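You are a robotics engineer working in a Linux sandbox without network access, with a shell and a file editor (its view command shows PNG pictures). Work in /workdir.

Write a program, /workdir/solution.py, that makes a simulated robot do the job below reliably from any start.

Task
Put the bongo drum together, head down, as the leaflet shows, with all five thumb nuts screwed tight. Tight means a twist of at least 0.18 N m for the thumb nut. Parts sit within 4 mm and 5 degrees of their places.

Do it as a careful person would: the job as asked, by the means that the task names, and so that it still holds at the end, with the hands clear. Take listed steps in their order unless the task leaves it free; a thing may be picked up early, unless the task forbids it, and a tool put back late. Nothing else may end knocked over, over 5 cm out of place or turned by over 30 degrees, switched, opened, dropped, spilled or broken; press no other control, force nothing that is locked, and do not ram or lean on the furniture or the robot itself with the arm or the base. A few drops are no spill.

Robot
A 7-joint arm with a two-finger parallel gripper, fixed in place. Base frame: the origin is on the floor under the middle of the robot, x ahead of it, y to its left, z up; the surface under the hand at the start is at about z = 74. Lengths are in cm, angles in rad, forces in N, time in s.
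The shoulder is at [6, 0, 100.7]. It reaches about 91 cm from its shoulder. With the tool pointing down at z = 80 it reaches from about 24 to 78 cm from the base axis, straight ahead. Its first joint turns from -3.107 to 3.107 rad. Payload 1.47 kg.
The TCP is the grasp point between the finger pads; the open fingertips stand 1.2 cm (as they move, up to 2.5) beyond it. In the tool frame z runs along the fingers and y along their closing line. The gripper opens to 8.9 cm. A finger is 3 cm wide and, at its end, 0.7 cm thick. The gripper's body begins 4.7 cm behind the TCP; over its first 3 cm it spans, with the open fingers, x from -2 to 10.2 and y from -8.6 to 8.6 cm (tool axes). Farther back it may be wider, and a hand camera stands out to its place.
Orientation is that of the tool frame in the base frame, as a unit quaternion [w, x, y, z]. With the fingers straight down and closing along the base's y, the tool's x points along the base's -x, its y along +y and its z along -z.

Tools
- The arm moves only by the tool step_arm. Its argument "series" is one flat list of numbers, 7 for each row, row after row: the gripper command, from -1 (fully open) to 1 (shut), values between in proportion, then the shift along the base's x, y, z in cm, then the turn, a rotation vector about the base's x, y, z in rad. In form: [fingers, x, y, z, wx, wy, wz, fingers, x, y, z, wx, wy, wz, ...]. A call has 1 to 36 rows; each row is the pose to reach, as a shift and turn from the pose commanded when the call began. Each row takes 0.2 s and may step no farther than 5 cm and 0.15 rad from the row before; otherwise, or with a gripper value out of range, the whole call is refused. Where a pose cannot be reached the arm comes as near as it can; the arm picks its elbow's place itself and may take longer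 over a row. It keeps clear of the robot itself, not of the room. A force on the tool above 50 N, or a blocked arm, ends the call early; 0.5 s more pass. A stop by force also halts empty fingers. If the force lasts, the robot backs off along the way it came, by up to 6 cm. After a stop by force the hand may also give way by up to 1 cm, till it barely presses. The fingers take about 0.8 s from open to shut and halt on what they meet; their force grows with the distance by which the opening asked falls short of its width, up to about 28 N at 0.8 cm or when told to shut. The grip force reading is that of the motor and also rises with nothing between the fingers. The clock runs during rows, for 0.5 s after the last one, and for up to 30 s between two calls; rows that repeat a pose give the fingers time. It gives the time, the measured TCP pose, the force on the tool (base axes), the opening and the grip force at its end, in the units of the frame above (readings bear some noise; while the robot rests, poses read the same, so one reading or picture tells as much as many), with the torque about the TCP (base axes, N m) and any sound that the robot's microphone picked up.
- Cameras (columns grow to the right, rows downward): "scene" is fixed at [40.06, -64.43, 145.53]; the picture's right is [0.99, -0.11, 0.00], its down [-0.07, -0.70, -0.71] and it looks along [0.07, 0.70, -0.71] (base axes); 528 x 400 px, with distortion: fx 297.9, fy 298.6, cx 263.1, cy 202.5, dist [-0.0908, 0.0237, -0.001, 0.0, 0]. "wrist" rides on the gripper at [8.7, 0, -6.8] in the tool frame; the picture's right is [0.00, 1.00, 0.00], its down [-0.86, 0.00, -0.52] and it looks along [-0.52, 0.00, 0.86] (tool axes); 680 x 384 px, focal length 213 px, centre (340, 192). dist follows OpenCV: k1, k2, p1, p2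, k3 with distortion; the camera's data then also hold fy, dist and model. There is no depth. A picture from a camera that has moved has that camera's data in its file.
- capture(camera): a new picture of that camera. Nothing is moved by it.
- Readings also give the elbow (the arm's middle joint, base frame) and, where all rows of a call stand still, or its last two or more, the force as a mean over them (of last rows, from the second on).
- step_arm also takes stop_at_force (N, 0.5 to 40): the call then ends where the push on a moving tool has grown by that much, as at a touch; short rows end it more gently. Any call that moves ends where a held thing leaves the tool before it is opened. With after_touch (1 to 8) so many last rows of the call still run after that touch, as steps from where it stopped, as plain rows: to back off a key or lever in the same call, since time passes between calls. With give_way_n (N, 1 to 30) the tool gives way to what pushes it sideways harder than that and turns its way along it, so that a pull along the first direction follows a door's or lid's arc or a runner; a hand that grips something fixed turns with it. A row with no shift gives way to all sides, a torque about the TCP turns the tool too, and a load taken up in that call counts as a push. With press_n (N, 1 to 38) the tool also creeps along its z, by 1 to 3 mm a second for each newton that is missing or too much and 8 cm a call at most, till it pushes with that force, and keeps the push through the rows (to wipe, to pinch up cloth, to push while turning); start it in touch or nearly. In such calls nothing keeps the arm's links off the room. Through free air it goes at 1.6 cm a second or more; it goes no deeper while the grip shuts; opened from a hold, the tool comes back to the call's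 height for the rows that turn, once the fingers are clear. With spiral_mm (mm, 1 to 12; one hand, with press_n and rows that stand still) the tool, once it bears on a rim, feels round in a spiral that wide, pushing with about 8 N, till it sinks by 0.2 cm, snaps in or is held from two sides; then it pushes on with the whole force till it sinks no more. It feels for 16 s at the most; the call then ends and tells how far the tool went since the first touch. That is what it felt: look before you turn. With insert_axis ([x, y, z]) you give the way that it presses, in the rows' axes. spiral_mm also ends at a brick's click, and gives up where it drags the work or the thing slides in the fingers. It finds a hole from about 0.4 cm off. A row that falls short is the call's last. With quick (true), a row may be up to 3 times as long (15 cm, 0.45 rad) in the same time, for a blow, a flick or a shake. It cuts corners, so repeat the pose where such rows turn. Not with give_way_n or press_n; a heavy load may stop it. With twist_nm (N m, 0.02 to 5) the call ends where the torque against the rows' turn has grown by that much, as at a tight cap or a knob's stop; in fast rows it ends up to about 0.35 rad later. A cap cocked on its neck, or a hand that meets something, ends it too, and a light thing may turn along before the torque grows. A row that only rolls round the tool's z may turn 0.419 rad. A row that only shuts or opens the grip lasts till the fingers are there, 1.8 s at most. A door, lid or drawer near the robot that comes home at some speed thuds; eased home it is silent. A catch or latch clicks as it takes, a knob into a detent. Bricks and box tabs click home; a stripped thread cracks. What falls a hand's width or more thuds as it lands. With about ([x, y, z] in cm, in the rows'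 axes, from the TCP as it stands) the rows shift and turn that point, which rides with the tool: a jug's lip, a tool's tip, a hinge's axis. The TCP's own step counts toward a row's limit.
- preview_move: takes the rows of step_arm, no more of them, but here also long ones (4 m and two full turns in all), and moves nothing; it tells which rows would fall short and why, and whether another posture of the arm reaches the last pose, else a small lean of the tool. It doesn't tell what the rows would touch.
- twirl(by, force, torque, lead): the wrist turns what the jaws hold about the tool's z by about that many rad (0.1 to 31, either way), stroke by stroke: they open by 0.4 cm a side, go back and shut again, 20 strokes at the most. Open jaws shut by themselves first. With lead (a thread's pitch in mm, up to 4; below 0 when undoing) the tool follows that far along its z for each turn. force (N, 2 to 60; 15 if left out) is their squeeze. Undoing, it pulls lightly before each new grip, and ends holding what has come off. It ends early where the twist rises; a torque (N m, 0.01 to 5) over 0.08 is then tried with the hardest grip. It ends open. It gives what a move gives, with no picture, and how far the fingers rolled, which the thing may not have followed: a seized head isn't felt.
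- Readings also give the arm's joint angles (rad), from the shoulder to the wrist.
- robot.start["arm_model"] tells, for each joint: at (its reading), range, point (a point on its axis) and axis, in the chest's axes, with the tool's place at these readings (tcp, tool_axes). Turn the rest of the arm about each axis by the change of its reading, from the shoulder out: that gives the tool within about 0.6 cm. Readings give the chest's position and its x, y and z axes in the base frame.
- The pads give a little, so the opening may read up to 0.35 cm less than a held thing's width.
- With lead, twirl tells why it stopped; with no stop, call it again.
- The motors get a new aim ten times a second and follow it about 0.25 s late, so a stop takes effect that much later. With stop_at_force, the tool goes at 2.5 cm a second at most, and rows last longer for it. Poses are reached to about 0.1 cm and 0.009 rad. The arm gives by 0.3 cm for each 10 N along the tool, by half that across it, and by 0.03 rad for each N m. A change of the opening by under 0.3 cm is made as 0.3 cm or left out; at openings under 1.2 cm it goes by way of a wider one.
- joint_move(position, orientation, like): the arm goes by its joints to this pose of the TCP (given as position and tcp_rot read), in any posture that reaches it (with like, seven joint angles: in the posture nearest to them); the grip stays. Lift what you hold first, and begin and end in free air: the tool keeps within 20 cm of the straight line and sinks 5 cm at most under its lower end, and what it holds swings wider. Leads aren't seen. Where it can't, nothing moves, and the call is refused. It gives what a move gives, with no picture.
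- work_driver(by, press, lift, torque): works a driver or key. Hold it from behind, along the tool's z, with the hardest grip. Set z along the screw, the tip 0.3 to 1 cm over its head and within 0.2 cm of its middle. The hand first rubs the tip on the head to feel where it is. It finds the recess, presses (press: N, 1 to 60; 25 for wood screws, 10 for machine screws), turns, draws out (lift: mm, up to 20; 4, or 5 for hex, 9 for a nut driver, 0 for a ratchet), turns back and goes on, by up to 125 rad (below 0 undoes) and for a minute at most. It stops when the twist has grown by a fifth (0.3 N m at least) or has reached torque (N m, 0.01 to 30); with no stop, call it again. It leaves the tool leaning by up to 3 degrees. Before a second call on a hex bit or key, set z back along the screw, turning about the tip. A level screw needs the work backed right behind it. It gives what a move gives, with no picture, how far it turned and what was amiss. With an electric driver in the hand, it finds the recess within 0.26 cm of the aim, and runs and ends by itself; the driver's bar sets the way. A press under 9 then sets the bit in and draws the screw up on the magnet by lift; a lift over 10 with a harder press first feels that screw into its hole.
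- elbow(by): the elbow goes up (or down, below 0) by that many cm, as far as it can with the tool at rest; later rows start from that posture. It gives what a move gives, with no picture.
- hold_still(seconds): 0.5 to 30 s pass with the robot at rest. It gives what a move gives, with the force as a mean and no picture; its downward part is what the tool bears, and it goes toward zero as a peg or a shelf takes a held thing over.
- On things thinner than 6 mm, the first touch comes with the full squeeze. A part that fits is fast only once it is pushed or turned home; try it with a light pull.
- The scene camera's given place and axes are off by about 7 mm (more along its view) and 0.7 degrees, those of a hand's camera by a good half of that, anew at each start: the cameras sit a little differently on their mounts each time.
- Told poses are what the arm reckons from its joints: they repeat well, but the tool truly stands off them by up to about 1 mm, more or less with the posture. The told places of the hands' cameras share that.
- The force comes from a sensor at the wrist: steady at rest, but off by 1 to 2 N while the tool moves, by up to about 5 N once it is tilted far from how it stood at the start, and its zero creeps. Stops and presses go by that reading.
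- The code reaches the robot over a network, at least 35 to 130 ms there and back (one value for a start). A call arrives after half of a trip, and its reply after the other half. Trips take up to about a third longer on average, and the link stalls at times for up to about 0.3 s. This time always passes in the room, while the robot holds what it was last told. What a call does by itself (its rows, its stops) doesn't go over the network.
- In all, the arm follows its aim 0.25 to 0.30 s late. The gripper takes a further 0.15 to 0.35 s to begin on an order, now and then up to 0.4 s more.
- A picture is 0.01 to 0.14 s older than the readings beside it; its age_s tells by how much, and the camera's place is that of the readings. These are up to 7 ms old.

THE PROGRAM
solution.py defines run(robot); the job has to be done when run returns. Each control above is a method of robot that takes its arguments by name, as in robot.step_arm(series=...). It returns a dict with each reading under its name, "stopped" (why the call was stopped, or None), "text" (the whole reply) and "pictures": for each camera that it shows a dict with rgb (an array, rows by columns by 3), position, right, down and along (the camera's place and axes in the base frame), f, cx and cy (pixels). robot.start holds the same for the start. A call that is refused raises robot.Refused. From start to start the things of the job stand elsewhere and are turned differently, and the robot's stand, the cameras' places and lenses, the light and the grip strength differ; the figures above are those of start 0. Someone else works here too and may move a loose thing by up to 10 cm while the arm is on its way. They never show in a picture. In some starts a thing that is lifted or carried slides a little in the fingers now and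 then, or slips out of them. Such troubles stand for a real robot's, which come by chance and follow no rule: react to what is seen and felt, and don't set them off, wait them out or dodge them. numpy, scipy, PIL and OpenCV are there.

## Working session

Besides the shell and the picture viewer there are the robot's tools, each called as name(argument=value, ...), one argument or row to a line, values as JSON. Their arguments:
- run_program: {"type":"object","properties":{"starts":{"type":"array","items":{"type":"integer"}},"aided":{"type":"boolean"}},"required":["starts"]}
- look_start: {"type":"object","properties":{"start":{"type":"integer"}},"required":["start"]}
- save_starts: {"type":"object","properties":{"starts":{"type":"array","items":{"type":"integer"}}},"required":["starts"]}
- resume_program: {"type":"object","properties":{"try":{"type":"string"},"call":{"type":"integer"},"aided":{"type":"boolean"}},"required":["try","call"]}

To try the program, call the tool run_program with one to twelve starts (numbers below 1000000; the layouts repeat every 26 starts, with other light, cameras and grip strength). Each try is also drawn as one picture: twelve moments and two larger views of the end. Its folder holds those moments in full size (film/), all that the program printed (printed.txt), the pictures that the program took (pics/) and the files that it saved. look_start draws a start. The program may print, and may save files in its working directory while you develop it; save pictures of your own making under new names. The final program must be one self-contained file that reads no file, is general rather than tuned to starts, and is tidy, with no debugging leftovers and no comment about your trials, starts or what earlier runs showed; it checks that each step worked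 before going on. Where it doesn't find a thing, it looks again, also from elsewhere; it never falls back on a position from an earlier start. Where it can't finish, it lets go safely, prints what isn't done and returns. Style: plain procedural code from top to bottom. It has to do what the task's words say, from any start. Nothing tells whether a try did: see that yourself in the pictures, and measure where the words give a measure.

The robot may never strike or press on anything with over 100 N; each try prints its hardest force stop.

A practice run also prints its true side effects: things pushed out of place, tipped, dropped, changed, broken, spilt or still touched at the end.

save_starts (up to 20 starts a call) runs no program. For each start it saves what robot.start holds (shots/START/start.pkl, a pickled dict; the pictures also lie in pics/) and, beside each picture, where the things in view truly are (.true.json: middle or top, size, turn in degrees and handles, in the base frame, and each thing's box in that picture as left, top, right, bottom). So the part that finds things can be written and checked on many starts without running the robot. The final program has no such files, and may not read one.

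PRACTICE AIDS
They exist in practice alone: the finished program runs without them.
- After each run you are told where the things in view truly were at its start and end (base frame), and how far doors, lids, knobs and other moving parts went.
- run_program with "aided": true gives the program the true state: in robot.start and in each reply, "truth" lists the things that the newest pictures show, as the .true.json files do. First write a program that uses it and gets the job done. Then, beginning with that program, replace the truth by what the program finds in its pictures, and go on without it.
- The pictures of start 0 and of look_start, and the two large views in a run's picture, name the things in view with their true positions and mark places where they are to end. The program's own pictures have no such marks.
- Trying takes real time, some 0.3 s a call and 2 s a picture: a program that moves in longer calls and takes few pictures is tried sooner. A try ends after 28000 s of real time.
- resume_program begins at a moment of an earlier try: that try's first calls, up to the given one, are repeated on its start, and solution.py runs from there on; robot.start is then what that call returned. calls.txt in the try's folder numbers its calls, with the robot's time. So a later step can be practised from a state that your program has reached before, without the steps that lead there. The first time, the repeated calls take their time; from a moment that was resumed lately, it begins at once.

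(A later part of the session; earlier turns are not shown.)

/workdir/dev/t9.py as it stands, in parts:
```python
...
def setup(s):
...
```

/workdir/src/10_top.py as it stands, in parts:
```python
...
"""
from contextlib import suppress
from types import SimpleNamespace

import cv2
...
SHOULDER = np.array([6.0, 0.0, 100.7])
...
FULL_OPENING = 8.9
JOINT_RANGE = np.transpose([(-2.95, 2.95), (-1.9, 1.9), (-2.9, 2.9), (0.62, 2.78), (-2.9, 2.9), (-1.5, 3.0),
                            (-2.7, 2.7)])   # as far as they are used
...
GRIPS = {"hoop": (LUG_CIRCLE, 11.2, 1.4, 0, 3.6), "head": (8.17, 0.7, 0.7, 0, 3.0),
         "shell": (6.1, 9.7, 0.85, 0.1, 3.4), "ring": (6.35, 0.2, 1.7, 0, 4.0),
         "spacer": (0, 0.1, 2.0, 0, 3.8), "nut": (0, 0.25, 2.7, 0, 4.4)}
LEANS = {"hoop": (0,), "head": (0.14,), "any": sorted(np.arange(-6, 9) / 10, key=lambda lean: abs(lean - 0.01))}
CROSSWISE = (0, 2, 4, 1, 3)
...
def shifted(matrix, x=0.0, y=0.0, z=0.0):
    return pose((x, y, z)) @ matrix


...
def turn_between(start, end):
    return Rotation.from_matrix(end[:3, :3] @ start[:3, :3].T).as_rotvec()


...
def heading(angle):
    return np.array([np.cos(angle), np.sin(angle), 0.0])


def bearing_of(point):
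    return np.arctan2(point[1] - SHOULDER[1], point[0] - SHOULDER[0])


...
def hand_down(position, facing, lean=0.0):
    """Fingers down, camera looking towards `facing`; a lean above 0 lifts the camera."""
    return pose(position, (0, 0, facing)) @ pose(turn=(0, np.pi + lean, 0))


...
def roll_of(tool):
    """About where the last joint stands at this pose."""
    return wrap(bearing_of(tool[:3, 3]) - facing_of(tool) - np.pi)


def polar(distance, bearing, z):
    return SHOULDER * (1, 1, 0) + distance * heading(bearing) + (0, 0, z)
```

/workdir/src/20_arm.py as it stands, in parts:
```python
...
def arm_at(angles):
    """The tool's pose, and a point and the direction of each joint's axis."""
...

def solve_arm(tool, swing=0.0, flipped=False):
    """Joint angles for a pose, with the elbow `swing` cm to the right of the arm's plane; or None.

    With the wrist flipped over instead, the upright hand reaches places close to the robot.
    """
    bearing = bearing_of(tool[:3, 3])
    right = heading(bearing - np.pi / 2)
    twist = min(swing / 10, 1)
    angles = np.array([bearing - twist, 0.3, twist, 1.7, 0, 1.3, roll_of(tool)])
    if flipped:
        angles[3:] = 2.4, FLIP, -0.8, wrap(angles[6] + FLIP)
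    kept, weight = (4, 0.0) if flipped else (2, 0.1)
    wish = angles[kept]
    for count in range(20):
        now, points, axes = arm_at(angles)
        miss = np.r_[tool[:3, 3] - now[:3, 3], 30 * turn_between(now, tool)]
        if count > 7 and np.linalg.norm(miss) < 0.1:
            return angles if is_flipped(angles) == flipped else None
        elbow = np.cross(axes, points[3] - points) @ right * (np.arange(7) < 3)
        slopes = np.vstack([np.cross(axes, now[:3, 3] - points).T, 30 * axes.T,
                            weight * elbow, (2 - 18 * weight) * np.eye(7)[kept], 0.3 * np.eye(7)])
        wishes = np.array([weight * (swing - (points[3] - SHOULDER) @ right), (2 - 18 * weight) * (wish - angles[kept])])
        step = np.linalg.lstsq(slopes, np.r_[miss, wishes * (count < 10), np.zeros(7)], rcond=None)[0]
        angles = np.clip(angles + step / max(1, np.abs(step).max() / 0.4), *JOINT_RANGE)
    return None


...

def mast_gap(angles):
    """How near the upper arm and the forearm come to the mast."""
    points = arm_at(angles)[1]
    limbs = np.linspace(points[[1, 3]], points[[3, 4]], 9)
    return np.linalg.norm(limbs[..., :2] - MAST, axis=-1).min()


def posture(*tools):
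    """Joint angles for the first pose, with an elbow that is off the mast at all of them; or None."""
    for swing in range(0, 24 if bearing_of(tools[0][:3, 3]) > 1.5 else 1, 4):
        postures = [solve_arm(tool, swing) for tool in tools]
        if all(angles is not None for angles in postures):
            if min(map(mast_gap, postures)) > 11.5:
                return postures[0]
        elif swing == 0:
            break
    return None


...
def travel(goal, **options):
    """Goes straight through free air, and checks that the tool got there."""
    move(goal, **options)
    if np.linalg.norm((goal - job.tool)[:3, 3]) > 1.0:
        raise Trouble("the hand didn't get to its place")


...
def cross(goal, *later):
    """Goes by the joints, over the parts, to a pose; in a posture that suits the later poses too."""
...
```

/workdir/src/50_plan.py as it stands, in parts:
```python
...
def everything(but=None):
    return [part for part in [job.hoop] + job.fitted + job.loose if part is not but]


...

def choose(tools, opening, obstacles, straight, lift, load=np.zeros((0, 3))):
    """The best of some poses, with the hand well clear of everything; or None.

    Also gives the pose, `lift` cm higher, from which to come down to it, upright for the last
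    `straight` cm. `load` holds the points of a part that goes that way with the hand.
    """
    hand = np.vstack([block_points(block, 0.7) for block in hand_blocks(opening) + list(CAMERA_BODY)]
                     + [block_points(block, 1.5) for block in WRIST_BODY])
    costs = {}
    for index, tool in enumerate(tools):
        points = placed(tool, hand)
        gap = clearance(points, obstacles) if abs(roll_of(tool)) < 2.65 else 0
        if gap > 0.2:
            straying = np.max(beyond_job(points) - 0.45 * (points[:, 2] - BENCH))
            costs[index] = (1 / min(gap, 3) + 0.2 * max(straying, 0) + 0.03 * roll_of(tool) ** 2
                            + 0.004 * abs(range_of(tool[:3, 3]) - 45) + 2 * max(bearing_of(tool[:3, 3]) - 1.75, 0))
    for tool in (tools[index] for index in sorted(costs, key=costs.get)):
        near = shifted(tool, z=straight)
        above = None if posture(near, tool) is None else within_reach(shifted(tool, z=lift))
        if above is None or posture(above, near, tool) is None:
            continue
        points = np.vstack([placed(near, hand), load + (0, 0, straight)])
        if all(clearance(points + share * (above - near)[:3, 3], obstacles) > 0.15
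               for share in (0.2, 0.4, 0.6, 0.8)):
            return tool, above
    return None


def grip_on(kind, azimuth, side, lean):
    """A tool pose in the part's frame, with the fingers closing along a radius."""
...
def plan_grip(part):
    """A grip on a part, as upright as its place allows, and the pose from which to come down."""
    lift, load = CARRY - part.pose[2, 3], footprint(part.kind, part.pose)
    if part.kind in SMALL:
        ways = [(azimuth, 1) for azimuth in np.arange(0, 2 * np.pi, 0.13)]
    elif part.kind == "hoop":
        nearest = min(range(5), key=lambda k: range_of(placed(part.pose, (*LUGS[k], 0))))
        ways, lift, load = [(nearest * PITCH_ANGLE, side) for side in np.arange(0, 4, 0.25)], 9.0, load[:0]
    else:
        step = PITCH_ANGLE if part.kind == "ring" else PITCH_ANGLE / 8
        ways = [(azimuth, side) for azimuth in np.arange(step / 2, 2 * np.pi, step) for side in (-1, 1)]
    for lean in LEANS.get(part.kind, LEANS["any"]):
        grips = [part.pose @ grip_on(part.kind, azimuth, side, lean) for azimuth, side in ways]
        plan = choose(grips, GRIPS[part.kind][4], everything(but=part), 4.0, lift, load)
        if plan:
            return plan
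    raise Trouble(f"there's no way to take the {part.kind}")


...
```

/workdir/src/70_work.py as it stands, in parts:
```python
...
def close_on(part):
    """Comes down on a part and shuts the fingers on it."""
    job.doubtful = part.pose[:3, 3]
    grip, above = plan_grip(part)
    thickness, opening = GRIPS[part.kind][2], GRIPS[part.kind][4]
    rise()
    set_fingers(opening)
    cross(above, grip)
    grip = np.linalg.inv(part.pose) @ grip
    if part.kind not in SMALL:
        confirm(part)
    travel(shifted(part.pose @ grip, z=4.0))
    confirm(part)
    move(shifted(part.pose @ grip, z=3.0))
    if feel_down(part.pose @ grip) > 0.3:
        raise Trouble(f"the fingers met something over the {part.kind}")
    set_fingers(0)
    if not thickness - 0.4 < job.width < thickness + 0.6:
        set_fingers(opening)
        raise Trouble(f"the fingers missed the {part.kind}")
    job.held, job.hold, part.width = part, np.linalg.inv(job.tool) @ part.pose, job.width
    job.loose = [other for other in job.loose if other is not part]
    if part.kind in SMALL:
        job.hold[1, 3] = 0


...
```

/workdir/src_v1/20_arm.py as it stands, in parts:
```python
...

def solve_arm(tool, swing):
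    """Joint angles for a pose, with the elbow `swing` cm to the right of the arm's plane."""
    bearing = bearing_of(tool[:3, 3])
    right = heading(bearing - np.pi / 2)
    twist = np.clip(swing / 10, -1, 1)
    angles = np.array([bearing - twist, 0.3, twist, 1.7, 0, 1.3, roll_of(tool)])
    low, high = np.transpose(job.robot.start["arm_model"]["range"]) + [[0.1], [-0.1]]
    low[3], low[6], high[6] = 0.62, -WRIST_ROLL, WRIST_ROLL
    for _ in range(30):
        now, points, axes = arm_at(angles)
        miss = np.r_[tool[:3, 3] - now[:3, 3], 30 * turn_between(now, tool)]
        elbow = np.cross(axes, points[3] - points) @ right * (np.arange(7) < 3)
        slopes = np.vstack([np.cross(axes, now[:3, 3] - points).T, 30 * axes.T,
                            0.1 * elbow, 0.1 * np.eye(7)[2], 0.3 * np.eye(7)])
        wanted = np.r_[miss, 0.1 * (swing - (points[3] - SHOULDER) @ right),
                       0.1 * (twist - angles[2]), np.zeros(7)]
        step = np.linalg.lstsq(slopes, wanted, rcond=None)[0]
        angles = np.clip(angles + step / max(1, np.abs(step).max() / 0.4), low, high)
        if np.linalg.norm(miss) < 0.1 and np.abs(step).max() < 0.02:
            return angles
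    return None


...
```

```bash
cd /workdir && cut -c1-230 runs/015_start6/out.txt | sed 's/ F \[[^]]*\] T \[[^]]*\]//'
```

```text
host vm 8406 /workdir/runs/015_start6 MemTotal:        4080368 kB

1 step_ set_fingers  t 1.4 [25.42, -32.1, 108.84] w 3.81 q [-1.03, -0.35, 0.0, 2.04, 0.0, 1.45, 2.11]  
####  20 -0.15707963267948966 1.5707963267948966
2 joint cross  t 4.0 [39.57, -5.36, 98.07] w 3.81 q [-0.17, -0.46, 0.01, 2.44, 0.01, 1.16, 1.57]  
3 joint   t 9.2 [25.76, -3.17, 96.08] w 3.81 q [0.78, -0.55, -0.63, 2.47, 2.8, -1.15, -1.04]  
   like [ 0.78 -0.55 -0.63  2.47  2.8  -1.15 -1.04]
4 step_ move  t 11.4 [25.73, -3.03, 87.97] w 3.81 q [0.82, -0.42, -0.75, 2.62, 2.78, -0.87, -1.05]  
   miss [-0.02  0.1  -0.03] [ 0.07 -0.09  0.33]
5 step_ move  t 12.6 [25.76, -3.16, 81.96] w 3.81 q [0.93, -0.22, -0.96, 2.66, 2.84, -0.64, -1.18]  
   miss [ 0.01 -0.03 -0.04] [-0.11 -0.4  -0.08]
6 step_ move  t 13.7 [25.82, -3.15, 78.98] w 3.81 q [1.06, -0.08, -1.16, 2.68, 3.0, -0.5, -1.39]  
   miss [ 0.07 -0.02 -0.02] [0.01 0.16 0.01]
7 step_ feel_down>move {'stop_at_force': 4.0} t 15.1 [25.64, -3.12, 77.79] w 3.81 q [1.57, -0.07, -1.67, 2.68, 2.98, -0.45, -1.37]  
8 step_ move  t 16.1 [25.99, -2.8, 77.8] w 3.81 q [1.64, -0.09, -1.71, 2.68, 2.95, -0.46, -1.31]  
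9 step_ move  t 17.4 [25.77, -3.17, 82.0] w 3.81 q [1.0, -0.26, -1.01, 2.67, 2.78, -0.65, -1.11]  
   miss [ 0.02 -0.04  0.  ] [-0.19 -0.31  0.01]
10 step_ move  t 19.1 [25.68, -3.11, 96.02] w 3.81 q [0.86, -0.58, -0.66, 2.48, 2.76, -1.17, -0.98]  
   miss [-0.07  0.02  0.02] [ 0.01  0.16 -0.08]
11 joint   t 24.5 [39.54, -5.33, 98.0] w 3.81 q [-0.18, -0.45, 0.01, 2.44, 0.01, 1.16, 1.57]  
   like [-0.16 -0.45  0.    2.44  0.    1.16  1.57]
####  17 -0.4363323129985824 1.5707963267948966
12 joint cross  t 25.7 [36.79, -14.45, 97.98] w 3.81 q [-0.44, -0.45, 0.0, 2.44, 0.0, 1.16, 1.56]  
13 joint   t 30.3 [21.42, -7.22, 95.96] w 3.81 q [0.48, -0.66, -0.54, 2.56, 2.79, -1.19, -0.97]  
   like [ 0.46 -0.65 -0.54  2.56  2.8  -1.19 -0.98]
14 step_ move  t 31.5 [21.43, -7.16, 88.06] w 3.81 q [0.5, -0.53, -0.65, 2.71, 2.74, -0.92, -0.96]  
   miss [0.02 0.02 0.06] [ 0.15 -0.45  0.  ]
15 step_ move  t 32.7 [21.4, -7.19, 81.97] w 3.81 q [0.56, -0.36, -0.79, 2.79, 2.72, -0.66, -0.99]  
   miss [-0.01 -0.01 -0.03] [-0.12  0.19  0.  ]
16 step_ move  t 33.9 [21.41, -7.14, 79.04] w 3.81 q [0.65, -0.23, -0.92, 2.8, 2.77, -0.52, -1.06]  
   miss [0.   0.04 0.04] [-0.06  0.1   0.  ]
17 step_ feel_down>move {'stop_at_force': 4.0} t 35.4 [21.44, -7.25, 77.85] w 3.81 q [0.73, -0.17, -1.03, 2.79, 2.82, -0.46, -1.14]  
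18 step_ move  t 36.4 [21.64, -6.9, 77.75] w 3.81 q [0.75, -0.15, -1.04, 2.79, 2.84, -0.45, -1.14]  
19 step_ move  t 37.6 [21.45, -7.18, 82.06] w 3.81 q [0.58, -0.37, -0.8, 2.78, 2.71, -0.66, -0.98]  
   miss [0.04 0.   0.06] [-0.06  0.1   0.  ]
20 step_ move  t 39.2 [21.4, -7.11, 95.97] w 3.81 q [0.49, -0.66, -0.55, 2.56, 2.79, -1.2, -0.95]  
   miss [-0.01  0.07 -0.03] [ 0.25 -0.39  0.  ]
21 joint   t 44.0 [36.81, -14.35, 98.01] w 3.81 q [-0.45, -0.45, 0.01, 2.44, 0.0, 1.16, 1.57]  
   like [-0.44 -0.45  0.    2.44  0.    1.16  1.57]
####  20 -0.15707963267948966 2.4
22 joint cross  t 45.7 [39.61, -5.31, 97.96] w 3.81 q [-0.18, -0.45, 0.02, 2.44, 0.01, 1.16, 2.39]  
23 joint   t 51.5 [25.79, -3.09, 96.02] w 3.81 q [0.78, -0.54, -0.63, 2.47, 2.8, -1.15, -0.22]  
   like [ 0.78 -0.55 -0.63  2.47  2.8  -1.15 -0.21]
24 step_ move  t 52.9 [25.73, -3.22, 87.9] w 3.81 q [0.8, -0.41, -0.74, 2.61, 2.78, -0.87, -0.24]  
   miss [-0.02 -0.09 -0.1 ] [ 0.03 -0.11  0.25]
25 step_ move  t 54.1 [25.73, -3.07, 82.11] w 3.81 q [0.89, -0.22, -0.91, 2.67, 2.84, -0.64, -0.34]  
   miss [-0.02  0.06  0.11] [ 0.07 -0.22  0.25]
26 step_ move  t 55.1 [25.78, -3.12, 78.97] w 3.81 q [1.02, -0.07, -1.12, 2.68, 3.01, -0.49, -0.57]  
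   miss [ 0.03  0.01 -0.03] [ 0.04  0.25 -0.23]
27 step_ feel_down>move {'stop_at_force': 4.0} t 56.6 [25.76, -3.16, 77.79] w 3.81 q [1.59, -0.07, -1.69, 2.68, 2.99, -0.45, -0.55]  
28 step_ move  t 57.6 [26.07, -2.86, 77.77] w 3.81 q [1.66, -0.09, -1.73, 2.68, 2.95, -0.46, -0.48]  
29 step_ move  t 59.0 [25.71, -3.13, 82.04] w 3.81 q [1.0, -0.26, -1.0, 2.67, 2.78, -0.65, -0.27]  
   miss [-0.04 -0.    0.04] [-0.08 -0.14  0.03]
30 step_ move  t 60.6 [25.75, -3.16, 96.04] w 3.81 q [0.84, -0.57, -0.66, 2.47, 2.77, -1.17, -0.16]  
   miss [-0.   -0.03  0.04] [ 0.   -0.    0.39]
31 joint   t 65.4 [39.64, -5.34, 98.0] w 3.81 q [-0.2, -0.45, 0.04, 2.43, 0.02, 1.16, 2.39]  
   like [-0.16 -0.45  0.    2.44  0.    1.16  2.4 ]
####  28 -1.3089969389957472 3.141592653589793
32 joint cross  t 67.0 [32.72, -24.1, 97.96] w 3.81 q [-0.73, -0.38, -0.0, 2.38, -0.0, 1.14, 2.4]  
33 joint cross  t 68.6 [14.77, -32.86, 97.98] w 3.81 q [-1.3, -0.45, -0.01, 2.44, -0.01, 1.16, 2.4]  
34 joint   t 73.0 [13.28, -27.07, 95.97] w 3.81 q [0.03, -0.35, -1.09, 2.21, 2.8, -1.11, 0.43]  
   like [ 0.04 -0.34 -1.1   2.21  2.8  -1.12  0.42]
35 step_ move  t 74.2 [13.25, -27.01, 88.11] w 3.81 q [0.34, -0.32, -1.44, 2.34, 2.73, -0.9, 0.49]  
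   miss [0.   0.04 0.11] [-0.39 -0.13  0.05]
36 step_ move  t 75.4 [13.2, -27.05, 81.9] w 3.81 q [0.66, -0.36, -1.77, 2.42, 2.6, -0.72, 0.61]  
   miss [-0.05 -0.   -0.1 ] [0.14 0.18 0.05]
37 step_ move  t 76.5 [13.27, -27.02, 79.01] w 3.81 q [0.82, -0.4, -1.91, 2.44, 2.5, -0.66, 0.72]  
   miss [0.02 0.03 0.01] [0.14 0.18 0.05]
38 step_ feel_down>move {'stop_at_force': 4.0} t 77.9 [13.3, -27.05, 77.84] w 3.81 q [0.88, -0.43, -1.98, 2.44, 2.44, -0.65, 0.77]  
39 step_ move  t 78.9 [13.55, -26.76, 77.82] w 3.81 q [0.89, -0.43, -1.97, 2.45, 2.45, -0.64, 0.78]  
40 step_ move  t 80.1 [13.3, -27.01, 81.99] w 3.81 q [0.68, -0.35, -1.78, 2.41, 2.6, -0.73, 0.61]  
   miss [ 0.05  0.04 -0.01] [-0.03 -0.41 -0.53]
41 step_ move  t 81.7 [13.22, -27.11, 96.02] w 3.81 q [0.13, -0.43, -1.13, 2.22, 2.72, -1.14, 0.52]  
   miss [-0.03 -0.06  0.02] [0.14 0.18 0.05]
42 joint   t 86.5 [14.77, -32.85, 98.04] w 3.81 q [-1.32, -0.45, 0.01, 2.43, 0.0, 1.16, 2.4]  
   like [-1.31 -0.45  0.    2.44  0.    1.16  2.4 ]
43 step_ move  t 88.8 [14.84, -32.8, 95.96] w 3.81 q [-1.15, -0.44, -0.14, 2.48, -0.07, 1.1, 1.57]  
   miss 34 96 [ 0.04  0.04 -0.04] [-0.24  0.08  0.3 ]
44 step_ move  t 91.4 [14.73, -32.83, 78.98] w 3.81 q [-1.12, -0.06, -0.2, 2.72, -0.02, 0.48, 1.5]  
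   miss 34 79 [-0.07  0.01 -0.02] [ 0.19  0.26 -0.28]
45 step_ move  t 92.6 [14.08, -30.02, 79.02] w 3.81 q [-1.13, -0.16, -0.19, 2.81, -0.07, 0.48, 1.55]  
   miss 31 79 [ 0.06 -0.08  0.02] [ 0.13 -0.09 -0.17]
46 step_ move  t 94.0 [13.57, -27.96, 79.0] w 3.81 q [-1.14, -0.23, -0.19, 2.88, -0.1, 0.48, 1.57]  
   miss 29 79 [0.06 0.05 0.  ] [ 0.13 -0.09 -0.17]
47 step_ move  t 95.0 [13.0, -26.02, 78.98] w 3.81 q [-1.15, -0.3, -0.19, 2.94, -0.11, 0.5, 1.58]  
   miss 27 79 [ 0.01  0.06 -0.02] [-0.38  0.17  0.41]
48 step_ move  t 96.2 [12.19, -23.28, 79.01] w 3.81 q [-1.18, -0.43, -0.17, 3.05, -0.15, 0.52, 1.59]  
   miss 24 79 [-0.02 -0.1   0.01] [ 0.15 -0.21 -0.28]
49 step_ move  t 97.4 [11.39, -20.22, 79.02] w 3.81 q [-1.21, -0.6, -0.16, 3.15, -0.17, 0.59, 1.61]  
   miss 21 79 [-0.05  0.06  0.02] [ 0.15 -0.21  0.3 ]
50 step_ move  t 100.6 [13.74, -28.98, 96.01] w 3.81 q [-1.41, -0.59, 0.09, 2.59, 0.06, 1.14, 1.44]  
   miss 30 96 [-0.02 -0.    0.01] [-0.24  0.08 -0.28]
```

```bash
cd /workdir && cat dev/x2.py | head -40; ls runs/014_start8; grep -n "2\.9[0-9]" runs/014_start8/out.txt | sed 's/ F \[[^]]*\] T \[[^]]*\]//' | cut -c1-250 | head -20; grep -n " F \[" runs/015_start6/out.txt | sed 's/.* t \([0-9.]*\) .* F \(\[[^]]*\]\).*/\1 \2/' | tr '\n' ' '
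```

```text
def _go(q):
    tool=arm_at(q)[0]; x,y,z,w=Rotation.from_matrix(tool[:3,:3]).as_quat().tolist()
    try: r=note(job.robot.joint_move(position=tool[:3,3].tolist(),orientation=[w,x,y,z],like=list(map(float,q))))
    except job.robot.Refused: return 'refused'
    if r['stopped']: return 'stopped'
    return 'ok' if np.abs(np.array(r['joint angles'])-q).max()<0.06 else 'other'
def _walk(q):
    q0=np.array(job.reply['joint angles']); n=int(np.abs(q-q0)[1:4].max()/0.5)+1
    for s in np.arange(1,n+1)/n:
        a=q0+s*(q-q0)
        for _ in range(20):
            if arm_at(a)[0][2,3]>106: break
            a[3]-=0.04; a[5]+=0.04
        res=_go(a)
    return res
def _main(robot):
    begin(robot); out=[]
    part=int(abs(robot.start['position'][1])*100)%1
    safe=np.array([0.6,0,0,1.7,0,1.44,0]); _walk(safe)
    def post(t,u,fore,bearing):
        q2=np.hypot(t,u)*(1 if t>=0 else -1); q3=np.arctan(u/t) if t else np.pi/2
        q=np.array([0,q2,q3,fore-t,0,1.2,0.]); q[0]=wrap(bearing-bearing_of(arm_at(q)[1][4])+q3)-q3; return q
    rays=[(t,u,f,1.2,2.7) for t,f in((0.1,1.75),(0.4,1.75),(0.8,1.6),(0.25,1.95)) for u in(0,0.2,0.4,0.65)]
    rays+=[(t,u,1.75,1.1,-0.7) for t in(-0.25,-0.45,-0.65,-0.85) for u in(0,0.2,-0.2)]
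    rays+=[(t,u,1.75,-1.9,-0.4) for t in(-0.45,-0.65,-0.85) for u in(0,)]
    for t,u,f,b0,b1 in rays:
        home=safe.copy(); home[0]=b0; q=post(t,u,f,b0); way=post(t,u,f,b0+0.1)[0]-q[0]
        if b0<0: _walk(safe); 
        _walk(home); res=_walk(q)
        if res!='ok': _p('RAY no start',t,u,res); continue
        lo,hi=0,b1-b0; q0=q[0]
        for i in range(7):
            mid=hi if i==0 else (lo+hi)/2; q[0]=q0+mid; res=_go(q)
            if res=='ok':
                lo=mid
                if i==0: break
            else:
                if res!='refused':
calls.txt
film
film.png
log.pkl
out.txt
pics
printed.txt
rays.pkl
solution.py
46:37 joint   t 46.5 [-32.94, 39.5, 107.18] w 8.88 q [1.1, 0.4, 1.32, 1.65, 0.01, 1.2, -0.01]  
300:260 joint   t 313.4 [12.95, 27.36, 107.13] w 8.88 q [1.46, -0.87, -0.2, 2.48, 0.03, 1.32, -0.03]  
301:261 joint   t 316.1 [31.78, -12.55, 102.97] w 8.88 q [-0.29, -0.87, -0.23, 2.6, 0.0, 1.2, -0.01]  
303:262 joint   t 318.8 [12.21, 27.97, 102.98] w 8.88 q [1.47, -0.86, -0.2, 2.6, 0.03, 1.2, -0.03]  
309:268 joint   t 325.8 [34.6, -1.42, 102.99] w 8.88 q [-0.2, -0.87, 0.22, 2.6, -0.01, 1.2, 0.0]  
313:272 joint   t 326.8 [34.51, -2.99, 102.96] w 8.88 q [-0.25, -0.87, 0.22, 2.6, -0.01, 1.2, 0.01]  
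314:273 joint   t 327.6 [34.45, -3.78, 102.96] w 8.88 q [-0.27, -0.87, 0.21, 2.6, -0.02, 1.2, 0.02]  
316:274 joint   t 329.5 [24.82, 21.57, 102.96] w 8.88 q [0.68, -0.88, 0.24, 2.6, 0.01, 1.2, -0.01]  
327:RAY -0.65 0 1.75 [-22.92 -22.92] [-0.4  -0.65 -0.    2.4   0.    1.2   0.  ]
1.4 [0.2, -0.1, 0.0] 4.0 [0.0, 0.0, 0.0] 9.2 [0.3, -0.2, -0.1] 11.4 [0.0, -0.1, 0.0] 12.6 [0.0, -0.1, -0.1] 13.7 [-0.2, 0.0, 0.2] 15.1 [0.1, 0.0, 0.1] 16.1 [-0.1, -0.1, -0.1] 17.4 [-0.1, 0.1, -0.1] 19.1 [-0.2, 0.0, 0.0] 24.5 [-0.1, 0.1, 0.3] 25.7 [0.0, -0.1, 0.0] 30.3 [-0.5, -0.3, 0.2] 31.5 [0.1, 0.0, 0.2] 32.7 [0.0, 0.0, 0.2] 33.9 [0.1, 0.1, 0.1] 35.4 [0.0, 0.0, -0.2] 36.4 [0.0, 0.1, 0.0] 37.6 [-0.1, 0.0, 0.1] 39.2 [0.1, -0.1, -0.3] 44.0 [-0.3, 0.1, -0.5] 45.7 [-0.1, 0.2, 0.0] 51.5 [-0.1, 0.3, 0.0] 52.9 [0.1, 0.2, -0.1] 54.1 [-0.2, 0.0, 0.1] 55.1 [-0.2, 0.2, 0.0] 56.6 [-0.1, 0.2, 0.2] 57.6 [-0.4, 0.2, 0.1] 59.0 [-0.2, 0.3, -0.1] 60.6 [-0.3, 0.1, 0.1] 65.4 [-0.1, 0.0, 0.2] 67.0 [-0.3, 0.1, 0.2] 68.6 [0.0, 0.2, 0.1] 73.0 [-0.1, 0.0, 0.1] 74.2 [0.0, -0.1, 0.2] 75.4 [-0.1, 0.0, 0.1] 76.5 [-0.1, -0.1, 0.2] 77.9 [-0.2, 0.1, 0.2] 78.9 [-0.3, -0.1, 0.1] 80.1 [-0.1, 0.3, 0.0] 81.7 [-0.2, 0.2, -0.2] 86.5 [-0.2, 0.1, 0.1] 88.8 [-0.3, 0.2, 0.1] 91.4 [-0.2, 0.2, 0.0] 92.6 [-0.3, 0.3, 0.0] 94.0 [-0.1, 0.0, 0.2] 95.0 [-0.3, -0.1, 0.1] 96.2 [-0.2, 0.1, 0.0] 97.4 [-0.2, 0.2, 0.0] 100.6 [-0.4, 0.5, -0.2] 
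```

View /workdir/runs/015_start6/film.png

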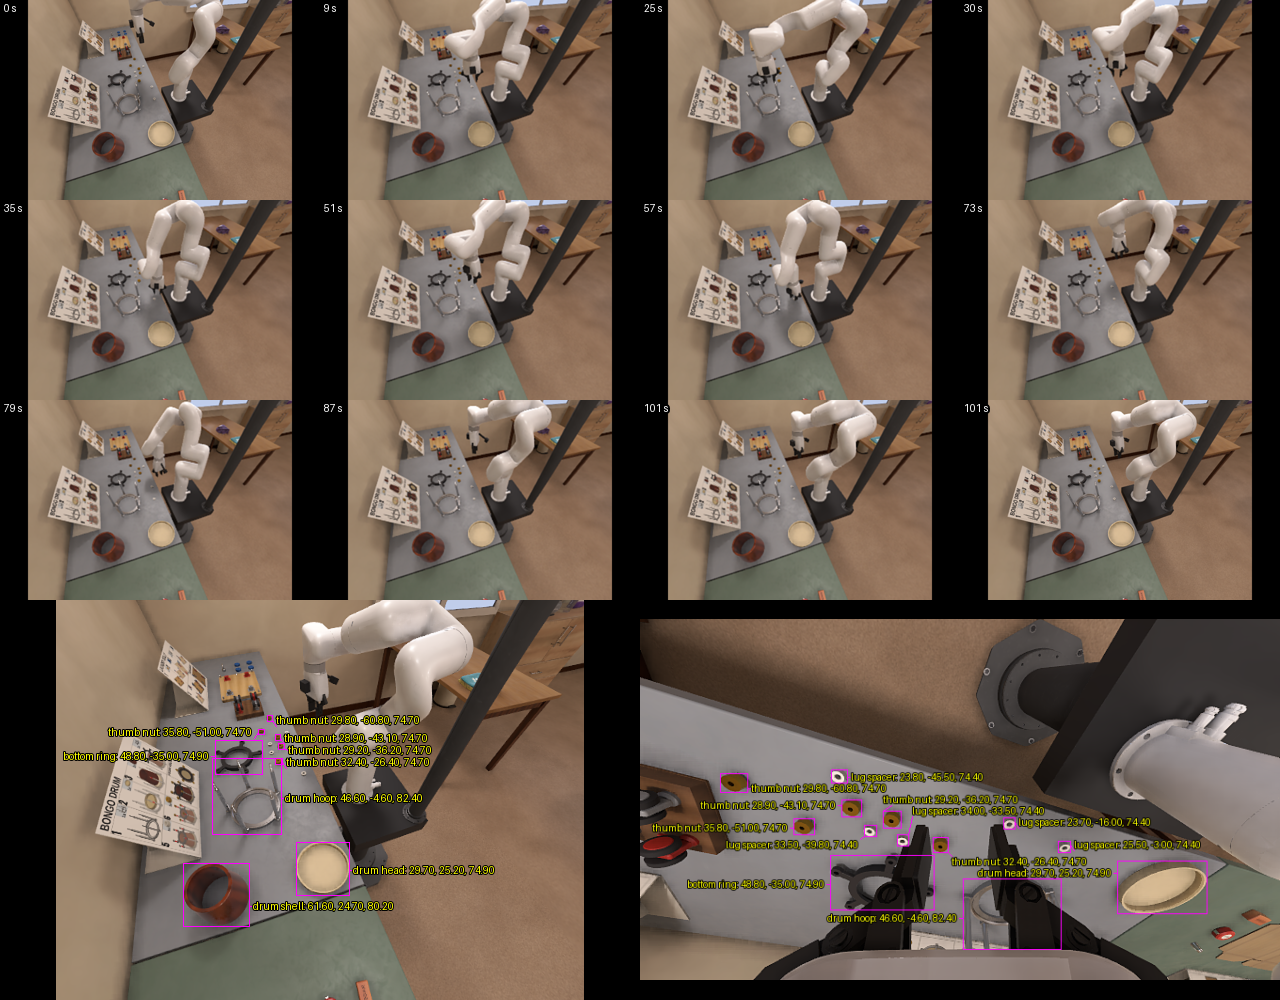

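```bash
cd /workdir && python - <<'E'
p='src/10_top.py'; s=open(p).read()
s=s.replace("(0.62, 2.78), (-2.9, 2.9), (-1.5, 3.0),","(0.62, 3.1), (-1.9, 1.9), (-0.3, 3.0),")
s=s.replace('''sorted(np.arange(-6, 9) / 10, key=lambda lean: abs(lean - 0.01))''','''(0, 0.1, -0.1, 0.2, -0.2, 0.3, -0.3, 0.4, -0.4, 0.5, 0.6, 0.7, 0.8)''')
open(p,'w').write(s)
p='src/20_arm.py'; s=open(p).read()
old=s[s.index("def solve_arm"):s.index("def mast_gap")]
new='''def solve_arm(tool, swing):
    """Joint angles for a pose, with the elbow `swing` cm to the right of the arm's plane; or None."""
    bearing = bearing_of(tool[:3, 3])
    right = heading(bearing - np.pi / 2)
    twist = min(swing / 10, 1) if bearing > 1.5 else -swing / 20
    angles = np.array([bearing - twist, 0.3 if bearing > 1.5 else -0.3, twist, 1.7, 0, 1.3, roll_of(tool)])
    for count in range(20):
        now, points, axes = arm_at(angles)
        miss = np.r_[tool[:3, 3] - now[:3, 3], 30 * turn_between(now, tool)]
        if count > 7 and np.linalg.norm(miss) < 0.1:
            return angles
        elbow = np.cross(axes, points[3] - points) @ right * (np.arange(7) < 3)
        slopes = np.vstack([np.cross(axes, now[:3, 3] - points).T, 30 * axes.T,
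                            0.1 * elbow, 0.2 * np.eye(7)[2], 0.3 * np.eye(7)])
        wishes = np.array([0.1 * (swing - (points[3] - SHOULDER) @ right), 0.2 * (twist - angles[2])])
        step = np.linalg.lstsq(slopes, np.r_[miss, wishes * (count < 10), np.zeros(7)], rcond=None)[0]
        angles = np.clip(angles + step / max(1, np.abs(step).max() / 0.4), *JOINT_RANGE)
    return None


'''
s=s.replace(old,new)
s=s.replace("for swing in range(0, 24 if bearing_of(tools[0][:3, 3]) > 1.5 else 1, 4):","for swing in (0, 4, -4, 8, -8, 12, -12, 16, 20):")
open(p,'w').write(s)
E
cat > dev/t18.py <<'E'
from t9 import *
setup(0)
def show(r,b,z,lean=0,roll=0):
    b=np.radians(b); t=hand_down(polar(r,b,z),b-roll-np.pi,lean); out=[]
    for sw in (0,4,-4,8,-8,12,-12,16,20):
        q=solve_arm(t,sw); out.append('%d:%s'%(sw,'-' if q is None else '%.1f'%mast_gap(q)))
    q=posture(t); print(r,round(np.degrees(b)),z,lean,' '.join(out),None if q is None else q.round(2))
for a in [(46,100,106),(54,115,106),(45,120,96),(45,125,78),(26,104,77),(26,104,96),(70,0,77),(66,0,96)]: show(*a)
for b in (-9,-33,-50):
  for r in (20,24,28,32):
    for z in (77,81,96): show(r,b,z)
E
python dev/t18.py; (python dev/t9.py 4 6 15 7 24 & python dev/t9.py 17 21 25 19 0; wait)  | sed 's/indirect r45 b102>r49 b105 indirect r54 b115>r54 b111 indirect r54 b107>r54 b102//' | grep -v "^The drum"
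```

```text
46 100 106 0 0:12.2 4:13.2 -4:11.2 8:17.6 -8:4.3 12:20.1 -12:1.1 16:21.2 20:21.2 [ 1.75 -0.07 -0.    1.85 -0.    1.36  0.  ]
54 115 106 0 0:7.3 4:10.4 -4:4.2 8:13.7 -8:1.3 12:17.0 -12:1.2 16:19.1 20:18.5 [ 1.1   0.42  1.16  1.49 -0.38  1.48  0.25]
45 120 96 0 0:5.5 4:6.0 -4:5.0 8:10.5 -8:- 12:12.8 -12:- 16:14.9 20:17.0 [ 0.49  0.45  1.76  2.1  -0.48  1.18  0.38]
45 125 78 0 0:3.8 4:6.8 -4:1.3 8:9.7 -8:2.0 12:12.3 -12:- 16:14.6 20:16.5 [ 1.15  0.51  1.02  2.28 -0.7   0.71  0.5 ]
26 104 77 0 0:10.9 4:12.5 -4:9.4 8:14.3 -8:- 12:15.3 -12:- 16:16.0 20:16.6 [ 2.22 -0.26 -0.49  2.98 -0.31  0.41  0.21]
26 104 96 0 0:10.9 4:11.8 -4:10.1 8:12.8 -8:- 12:13.6 -12:- 16:14.4 20:15.3 [ 2.   -0.77 -0.16  2.69 -0.12  1.22  0.11]
70 0 77 0 0:21.2 4:21.2 -4:21.2 8:21.2 -8:21.2 12:21.2 -12:21.2 16:21.2 20:21.2 [-0.    1.08  0.    0.96 -0.    1.11  0.  ]
66 0 96 0 0:21.2 4:21.2 -4:21.2 8:21.2 -8:21.2 12:21.2 -12:21.2 16:21.2 20:21.2 [-0.    0.72  0.    1.03 -0.    1.39  0.  ]
20 -9 77 0 0:- 4:- -4:- 8:- -8:- 12:- -12:- 16:- 20:21.2 None
20 -9 81 0 0:- 4:- -4:- 8:- -8:- 12:- -12:- 16:- 20:21.2 None
20 -9 96 0 0:12.5 4:15.3 -4:8.9 8:17.6 -8:5.3 12:19.4 -12:1.7 16:20.6 20:21.2 [-0.16 -1.04 -0.    2.82 -0.    1.37  0.  ]
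24 -9 77 0 0:18.0 4:20.8 -4:15.6 8:21.2 -8:13.6 12:21.2 -12:12.4 16:21.2 20:21.2 [-0.16 -0.32 -0.    3.06 -0.    0.4   0.  ]
24 -9 81 0 0:14.3 4:17.9 -4:11.0 8:20.4 -8:8.4 12:21.2 -12:7.1 16:21.2 20:21.2 [-0.16 -0.52 -0.    3.03 -0.    0.63  0.  ]
24 -9 96 0 0:12.5 4:15.8 -4:8.5 8:18.4 -8:4.5 12:20.1 -12:0.5 16:21.0 20:21.2 [-0.16 -0.85 -0.    2.74 -0.    1.25  0.  ]
28 -9 77 0 0:21.2 4:21.2 -4:19.5 8:21.2 -8:17.8 12:21.2 -12:16.9 16:21.2 20:21.2 [-0.16 -0.17 -0.    2.92 -0.    0.39  0.  ]
28 -9 81 0 0:17.5 4:20.5 -4:15.0 8:21.2 -8:13.1 12:21.2 -12:12.3 16:21.2 20:21.2 [-0.16 -0.34 -0.    2.9  -0.    0.58  0.  ]
28 -9 96 0 0:12.8 4:16.7 -4:9.0 8:19.5 -8:5.8 12:20.9 -12:4.5 16:21.2 20:21.2 [-0.16 -0.67 -0.    2.64 -0.    1.17  0.  ]
32 -9 77 0 0:21.2 4:21.2 -4:21.2 8:21.2 -8:20.8 12:21.2 -12:19.9 16:21.2 20:21.2 [-0.16 -0.05 -0.    2.79 -0.    0.4  -0.  ]
32 -9 81 0 0:20.8 4:21.2 -4:18.8 8:21.2 -8:17.3 12:21.2 -12:16.6 16:21.2 20:21.2 [-0.16 -0.19 -0.    2.77 -0.    0.57  0.  ]
32 -9 96 0 0:14.5 4:18.1 -4:11.4 8:20.7 -8:9.1 12:21.2 -12:8.7 16:21.2 20:21.2 [-0.16 -0.51 -0.    2.54 -0.    1.11  0.  ]
20 -33 77 0 0:- 4:- -4:- 8:- -8:- 12:- -12:- 16:- 20:20.0 None
20 -33 81 0 0:- 4:- -4:- 8:- -8:- 12:- -12:- 16:- 20:19.0 None
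20 -33 96 0 0:4.5 4:8.0 -4:1.4 8:11.3 -8:3.0 12:14.2 -12:6.6 16:16.7 20:18.7 [-0.13 -1.11 -0.34  2.8  -0.3   1.43  0.34]
24 -33 77 0 0:17.2 4:18.5 -4:16.6 8:20.3 -8:16.7 12:20.9 -12:17.6 16:21.1 20:21.2 [-0.58 -0.32 -0.    3.06 -0.    0.4   0.  ]
24 -33 81 0 0:11.5 4:13.5 -4:10.6 8:16.3 -8:11.2 12:18.7 -12:13.1 16:19.9 20:20.6 [-0.58 -0.52 -0.    3.03 -0.    0.63  0.  ]
24 -33 96 0 0:4.9 4:8.7 -4:2.4 8:12.5 -8:4.6 12:15.7 -12:8.5 16:18.0 20:19.7 [-0.23 -0.89 -0.28  2.73 -0.23  1.28  0.23]
28 -33 77 0 0:21.2 4:21.2 -4:21.0 8:21.2 -8:20.8 12:21.2 -12:20.6 16:21.2 20:21.2 [-0.58 -0.17 -0.    2.92 -0.    0.39  0.  ]
28 -33 81 0 0:16.5 4:17.9 -4:15.9 8:20.0 -8:16.2 12:20.9 -12:17.5 16:21.1 20:21.2 [-0.58 -0.34 -0.    2.9  -0.    0.58  0.  ]
28 -33 96 0 0:7.9 4:10.8 -4:6.8 8:14.4 -8:8.1 12:17.5 -12:11.1 16:19.5 20:20.6 [-0.16 -0.72 -0.36  2.64 -0.25  1.2   0.24]
32 -33 77 0 0:21.2 4:21.2 -4:21.2 8:21.2 -8:21.2 12:21.2 -12:21.2 16:21.2 20:21.2 [-0.58 -0.05 -0.    2.79 -0.    0.4  -0.  ]
32 -33 81 0 0:20.7 4:21.2 -4:20.3 8:21.2 -8:20.4 12:21.2 -12:20.5 16:21.2 20:21.2 [-0.58 -0.19 -0.    2.77 -0.    0.57  0.  ]
32 -33 96 0 0:11.8 4:13.9 -4:11.1 8:17.0 -8:12.1 12:19.5 -12:14.5 16:20.7 20:21.2 [-0.58 -0.51 -0.    2.54 -0.    1.11  0.  ]
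20 -50 77 0 0:- 4:- -4:- 8:- -8:- 12:- -12:- 16:- 20:17.1 None
20 -50 81 0 0:- 4:- -4:- 8:- -8:- 12:- -12:- 16:- 20:15.5 None
20 -50 96 0 0:2.2 4:2.2 -4:5.5 8:5.5 -8:9.1 12:9.0 -12:12.2 16:12.2 20:15.0 [-1.32 -1.11  0.34  2.8   0.3   1.43 -0.34]
24 -50 77 0 0:17.1 4:17.1 -4:17.9 8:17.8 -8:19.4 12:18.9 -12:20.3 16:19.4 20:19.7 [-0.87 -0.32 -0.    3.06 -0.    0.4   0.  ]
24 -50 81 0 0:11.2 4:11.2 -4:12.5 8:12.6 -8:14.8 12:15.0 -12:17.3 16:16.9 20:18.1 [-1.1  -0.54  0.3   3.03  0.26  0.65 -0.17]
24 -50 96 0 0:3.2 4:3.5 -4:6.5 8:7.0 -8:10.4 12:10.7 -12:13.8 16:13.9 20:16.5 [-1.39 -0.93  0.41  2.72  0.34  1.32 -0.35]
28 -50 77 0 0:21.2 4:21.2 -4:21.2 8:21.1 -8:21.2 12:21.1 -12:21.2 16:21.0 20:21.0 [-0.87 -0.17 -0.    2.92 -0.    0.39  0.  ]
28 -50 81 0 0:16.4 4:16.4 -4:17.3 8:17.3 -8:19.0 12:18.8 -12:20.2 16:19.7 20:20.1 [-0.87 -0.34 -0.    2.9  -0.    0.58  0.  ]
28 -50 96 0 0:7.2 4:7.4 -4:9.2 8:9.8 -8:12.4 12:13.2 -12:15.9 16:16.1 20:18.2 [-1.29 -0.72  0.36  2.64  0.25  1.2  -0.24]
32 -50 77 0 0:21.2 4:21.2 -4:21.2 8:21.2 -8:21.2 12:21.2 -12:21.2 16:21.2 20:21.2 [-0.87 -0.05 -0.    2.79 -0.    0.4  -0.  ]
32 -50 81 0 0:20.7 4:20.7 -4:21.2 8:21.0 -8:21.2 12:21.0 -12:21.2 16:21.1 20:21.1 [-0.87 -0.19 -0.    2.77 -0.    0.57  0.  ]
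32 -50 96 0 0:11.5 4:11.7 -4:12.9 8:13.4 -8:15.5 12:16.2 -12:18.3 16:18.5 20:19.8 [-0.87 -0.51 -0.    2.54 -0.    1.11  0.  ]
17 calls 324 joint 124 pull 0.0 indirect r46 b100>r47 b102 indirect r54 b115>r54 b111 indirect r54 b107>r54 b102 nu:r25,l-0.0,g0.3 5s
4 calls 351 joint 127 pull 0.0 indirect r46 b100>r47 b102 indirect r54 b115>r54 b111 indirect r54 b107>r54 b102 sp:r17,l0.3,g4.8 9s
21 calls 345 joint 133 pull 0.0 indirect r46 b100>r47 b102 indirect r54 b115>r54 b111 indirect r54 b107>r54 b102 6s
25 calls 342 joint 130 pull 0.0 indirect r46 b100>r47 b102 indirect r54 b115>r54 b111 indirect r54 b107>r54 b102 sp:r22,l-0.1,g0.4 nu:r45,l-0.0,g0.6 5s
6 calls 344 joint 132 pull 0.0 indirect r46 b100>r47 b102 indirect r54 b115>r54 b111 indirect r54 b107>r54 b102 sp:r20,l0.2,g3.5 7s
19 calls 370 joint 137 pull 4.7 indirect r46 b100>r47 b102 indirect r54 b115>r54 b111 indirect r54 b107>r54 b102 ri:r81,l0.3,g10.0 sp:r45,l-0.4,g0.2 nu:r48,l0.1,g0.2 7s
15 calls 354 joint 130 pull 0.0 indirect r46 b100>r47 b102 indirect r54 b115>r54 b111 indirect r54 b107>r54 b102 sp:r19,l0.2,g1.4 nu:r25,l-0.0,g1.0 9s
0 calls 323 joint 122 pull 0.0 indirect r46 b100>r47 b102 indirect r54 b115>r54 b111 indirect r54 b107>r54 b102 4s
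7 calls 365 joint 152 pull 0.0 indirect r46 b100>r47 b102 indirect r54 b115>r54 b111 indirect r54 b107>r54 b102 indirect r45 b109>r45 b114 indirect r41 b107>r40 b101 nu:r32,l0.1,g0.5 indirect r36 b106>r36 b110 indirect r43 b113>r42 b105 6s
24 calls 353 joint 153 pull 0.0 indirect r46 b100>r47 b102 indirect r54 b115>r54 b111 indirect r54 b107>r54 b102 indirect r52 b101>r50 b106 indirect r50 b106>r48 b110 indirect r42 b106>r43 b103 indirect r43 b103>r45 b101 indirect r45 b101>r48 b97 indirect r62 b102>r60 b98 sp:r38,l-0.0,g0.9 5s
```

```bash
cd /workdir && python - <<'E'
p='src/50_plan.py'; s=open(p).read()
s=s.replace('''def choose(tools, opening, obstacles, straight, lift, load=np.zeros((0, 3))):
    """The best of some poses, with the hand well clear of everything; or None.
''','''def choose(tools, opening, obstacles, straight, lift, load, room=0.2):
    """The best of some poses, with the hand at least `room` cm clear of everything; or None.
''')
s=s.replace("if gap > 0.2:","if gap > room:")
s=s.replace('''    for lean in LEANS.get(part.kind, LEANS["any"]):
        grips = [part.pose @ grip_on(part.kind, azimuth, side, lean) for azimuth, side in ways]
        plan = choose(grips, GRIPS[part.kind][4], everything(but=part), 4.0, lift, load)
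''','''    for room, lean in product((0.6, 0.2), LEANS.get(part.kind, LEANS["any"])):
        grips = [part.pose @ grip_on(part.kind, azimuth, side, lean) for azimuth, side in ways]
        plan = choose(grips, GRIPS[part.kind][4], everything(but=part), 4.0, lift, load, room)
''')
open(p,'w').write(s)
p='src/10_top.py'; s=open(p).read()
s=s.replace("from contextlib import suppress\n","from contextlib import suppress\nfrom itertools import product\n")
open(p,'w').write(s)
p='src/70_work.py'; s=open(p).read()
s=s.replace("    travel(shifted(part.pose @ grip, z=4.0))\n","    travel(shifted(part.pose @ grip, z=4.0), stop_at_force=8)\n")
open(p,'w').write(s)
E
(python dev/t9.py 0 1 2 3 4 5 6 7 8 9 10 11 12 & python dev/t9.py 13 14 15 16 17 18 19 20 21 22 23 24 25; wait)  | sed 's/indirect r46 b100>r47 b102 indirect r54 b115>r54 b111 indirect r54 b107>r54 b102//; s/indirect r[0-9]* b[0-9]*>r[0-9]* b[0-9]* /i/g' | grep -v "^The drum" | uniq | cut -c1-250 | sort -n; cat dev/t17.py | head -30
```

```text
0 calls 323 joint 122 pull 0.0  4s
Not done: fitting spacer 5, fitting nut 1, fitting nut 3, fitting nut 5, fitting nut 2, fitting nut 4, checking nut 1, checking nut 3, checking nut 5, checking nut 2, checking nut 4
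Trouble: no loose spacer is to be seen
1 calls 337 joint 137 pull 0.0  sh:r78,l0.3,g10.0 9s
2 calls 325 joint 125 pull 0.0  4s
3 calls 948 joint 844 pull 0.0  iiiiiiiiiiiiiiiiiiiiiiiiiiiiiiiiiiiiiiiiiiiiiiiiiiiiiiii19s
4 calls 351 joint 127 pull 0.0  sp:r17,l0.3,g4.8 9s
5 calls 342 joint 130 pull 0.0  sp:r79,l0.3,g10.0 7s
6 calls 344 joint 132 pull 0.0  sp:r20,l0.2,g3.5 7s
7 calls 365 joint 152 pull 0.0  iinu:r32,l0.2,g0.9 ii6s
8 calls 362 joint 140 pull 4.5  inu:r78,l0.3,g10.0 nu:r41,l-0.0,g0.9 8s
9 calls 368 joint 132 pull 0.0  ri:r80,l0.3,g10.0 nu:r44,l-0.0,g0.8 nu:r76,l0.2,g10.0 nu:r65,l0.2,g0.7 8s
10 calls 358 joint 134 pull 0.0  nu:r75,l0.2,g10.0 nu:r79,l0.4,g10.0 10s
11 calls 355 joint 130 pull 0.0  sp:r44,l0.1,g1.0 nu:r83,l0.6,g10.0 nu:r70,l-0.0,g0.3 12s
12 calls 336 joint 136 pull 0.0  iiiimast 10.4 mast 10.4 6s
13 calls 428 joint 168 pull 0.0 i sp:r75,l0.2,g3.1 imast 10.1 sp:r85,l0.7,g10.0 iiisp:r42,l-0.2,g0.9 imast 10.0 16s
14 calls 370 joint 134 pull 0.0  sp:r79,l0.3,g10.0 9s
15 calls 354 joint 130 pull 0.0  sp:r19,l0.2,g1.4 nu:r25,l-0.0,g1.0 8s
16 calls 343 joint 131 pull 0.0 indirect r40 b-1>r42 b-34  sh:r75,l0.2,g10.0 ri:r79,l0.2,g10.0 8s
17 calls 339 joint 127 pull 0.0  nu:r25,l0.1,g0.7 5s
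18 calls 357 joint 133 pull 0.0  sp:r83,l0.6,g10.0 10s
19 calls 370 joint 137 pull 4.7  ri:r81,l0.3,g10.0 sp:r45,l0.8,g0.7 nu:r48,l0.2,g0.6 7s
20 calls 369 joint 145 pull 0.0  sp:r75,l0.2,g10.0 iii7s
21 calls 345 joint 133 pull 0.0  5s
22 calls 357 joint 133 pull 0.0  6s
23 calls 330 joint 130 pull 0.0  i4s
24 calls 353 joint 153 pull 0.0  iiiiiisp:r38,l-0.0,g0.9 6s
25 calls 343 joint 131 pull 0.0  sp:r22,l0.2,g0.7 nu:r45,l-0.0,g0.6 5s
# presence of spacers / nuts on each lug, per single view
from t16 import *
rows={}
for d in sys.argv[1:]:
    L=pickle.load(open(d+'/log.pkl','rb'))
    for i,e in enumerate(L):
        if e['held'] or len(e['fitted'])<3 or not('measure' in e['where'] or 'fit_spacer>look' in e['where'] or 'screw_tight' in e['where']): continue
        e['pic']['rgb']=cv2.imdecode(e['pic']['rgb'],1); v=view_of(e); state(e); job.hoop.edges=drum_edges()
        if fit_widely(job.hoop,[v],(0.4,0.4,0,0,0,0.04),tries=40)<0.5: continue
        for lug in range(5):
            n=sum(l==lug for k,l,s in e['fitted'])
            if '13_start9' in d and lug==1 and i>101 and n==1: n=0
            for kind in SMALL:
                if kind=='spacer' and n==2: continue
                p=new_part(kind,job.hoop.pose@seat_of(kind,lug)); p.edges=SEATED_EDGES[kind]
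                fit([p],[v],(0.08,0.08,0.05,0,0,0),reaches=(2,1.5)); sc,c=agreement(p.edges,p.pose,[v])
                if c<30: continue
                px=project(v,placed(p.pose,rim(0.75 if kind=='spacer' else 0.95,CIRCLES[kind][0])[:,:3]))[0]; px=px[sample(v.open,px)>.99]
                rp=project(v,placed(job.hoop.pose,rim(6.3,14.0)[:,:3]))[0]; rp=rp[sample(v.open,rp)>.99]
                if len(rp)<4 or len(px)<4: continue
                r,g,b=np.log(np.median(sample(v.rgb,px),0)+5)-np.log(np.median(sample(v.rgb,rp),0)+5)
                rows.setdefault((kind,n),[]).append((sc,g,r-g,g-b))
for k,r in sorted(rows.items()): print(k,len(r)); print(np.percentile(np.array(r),[0,2,10,50,90,98,100],axis=0).T.round(2))
```

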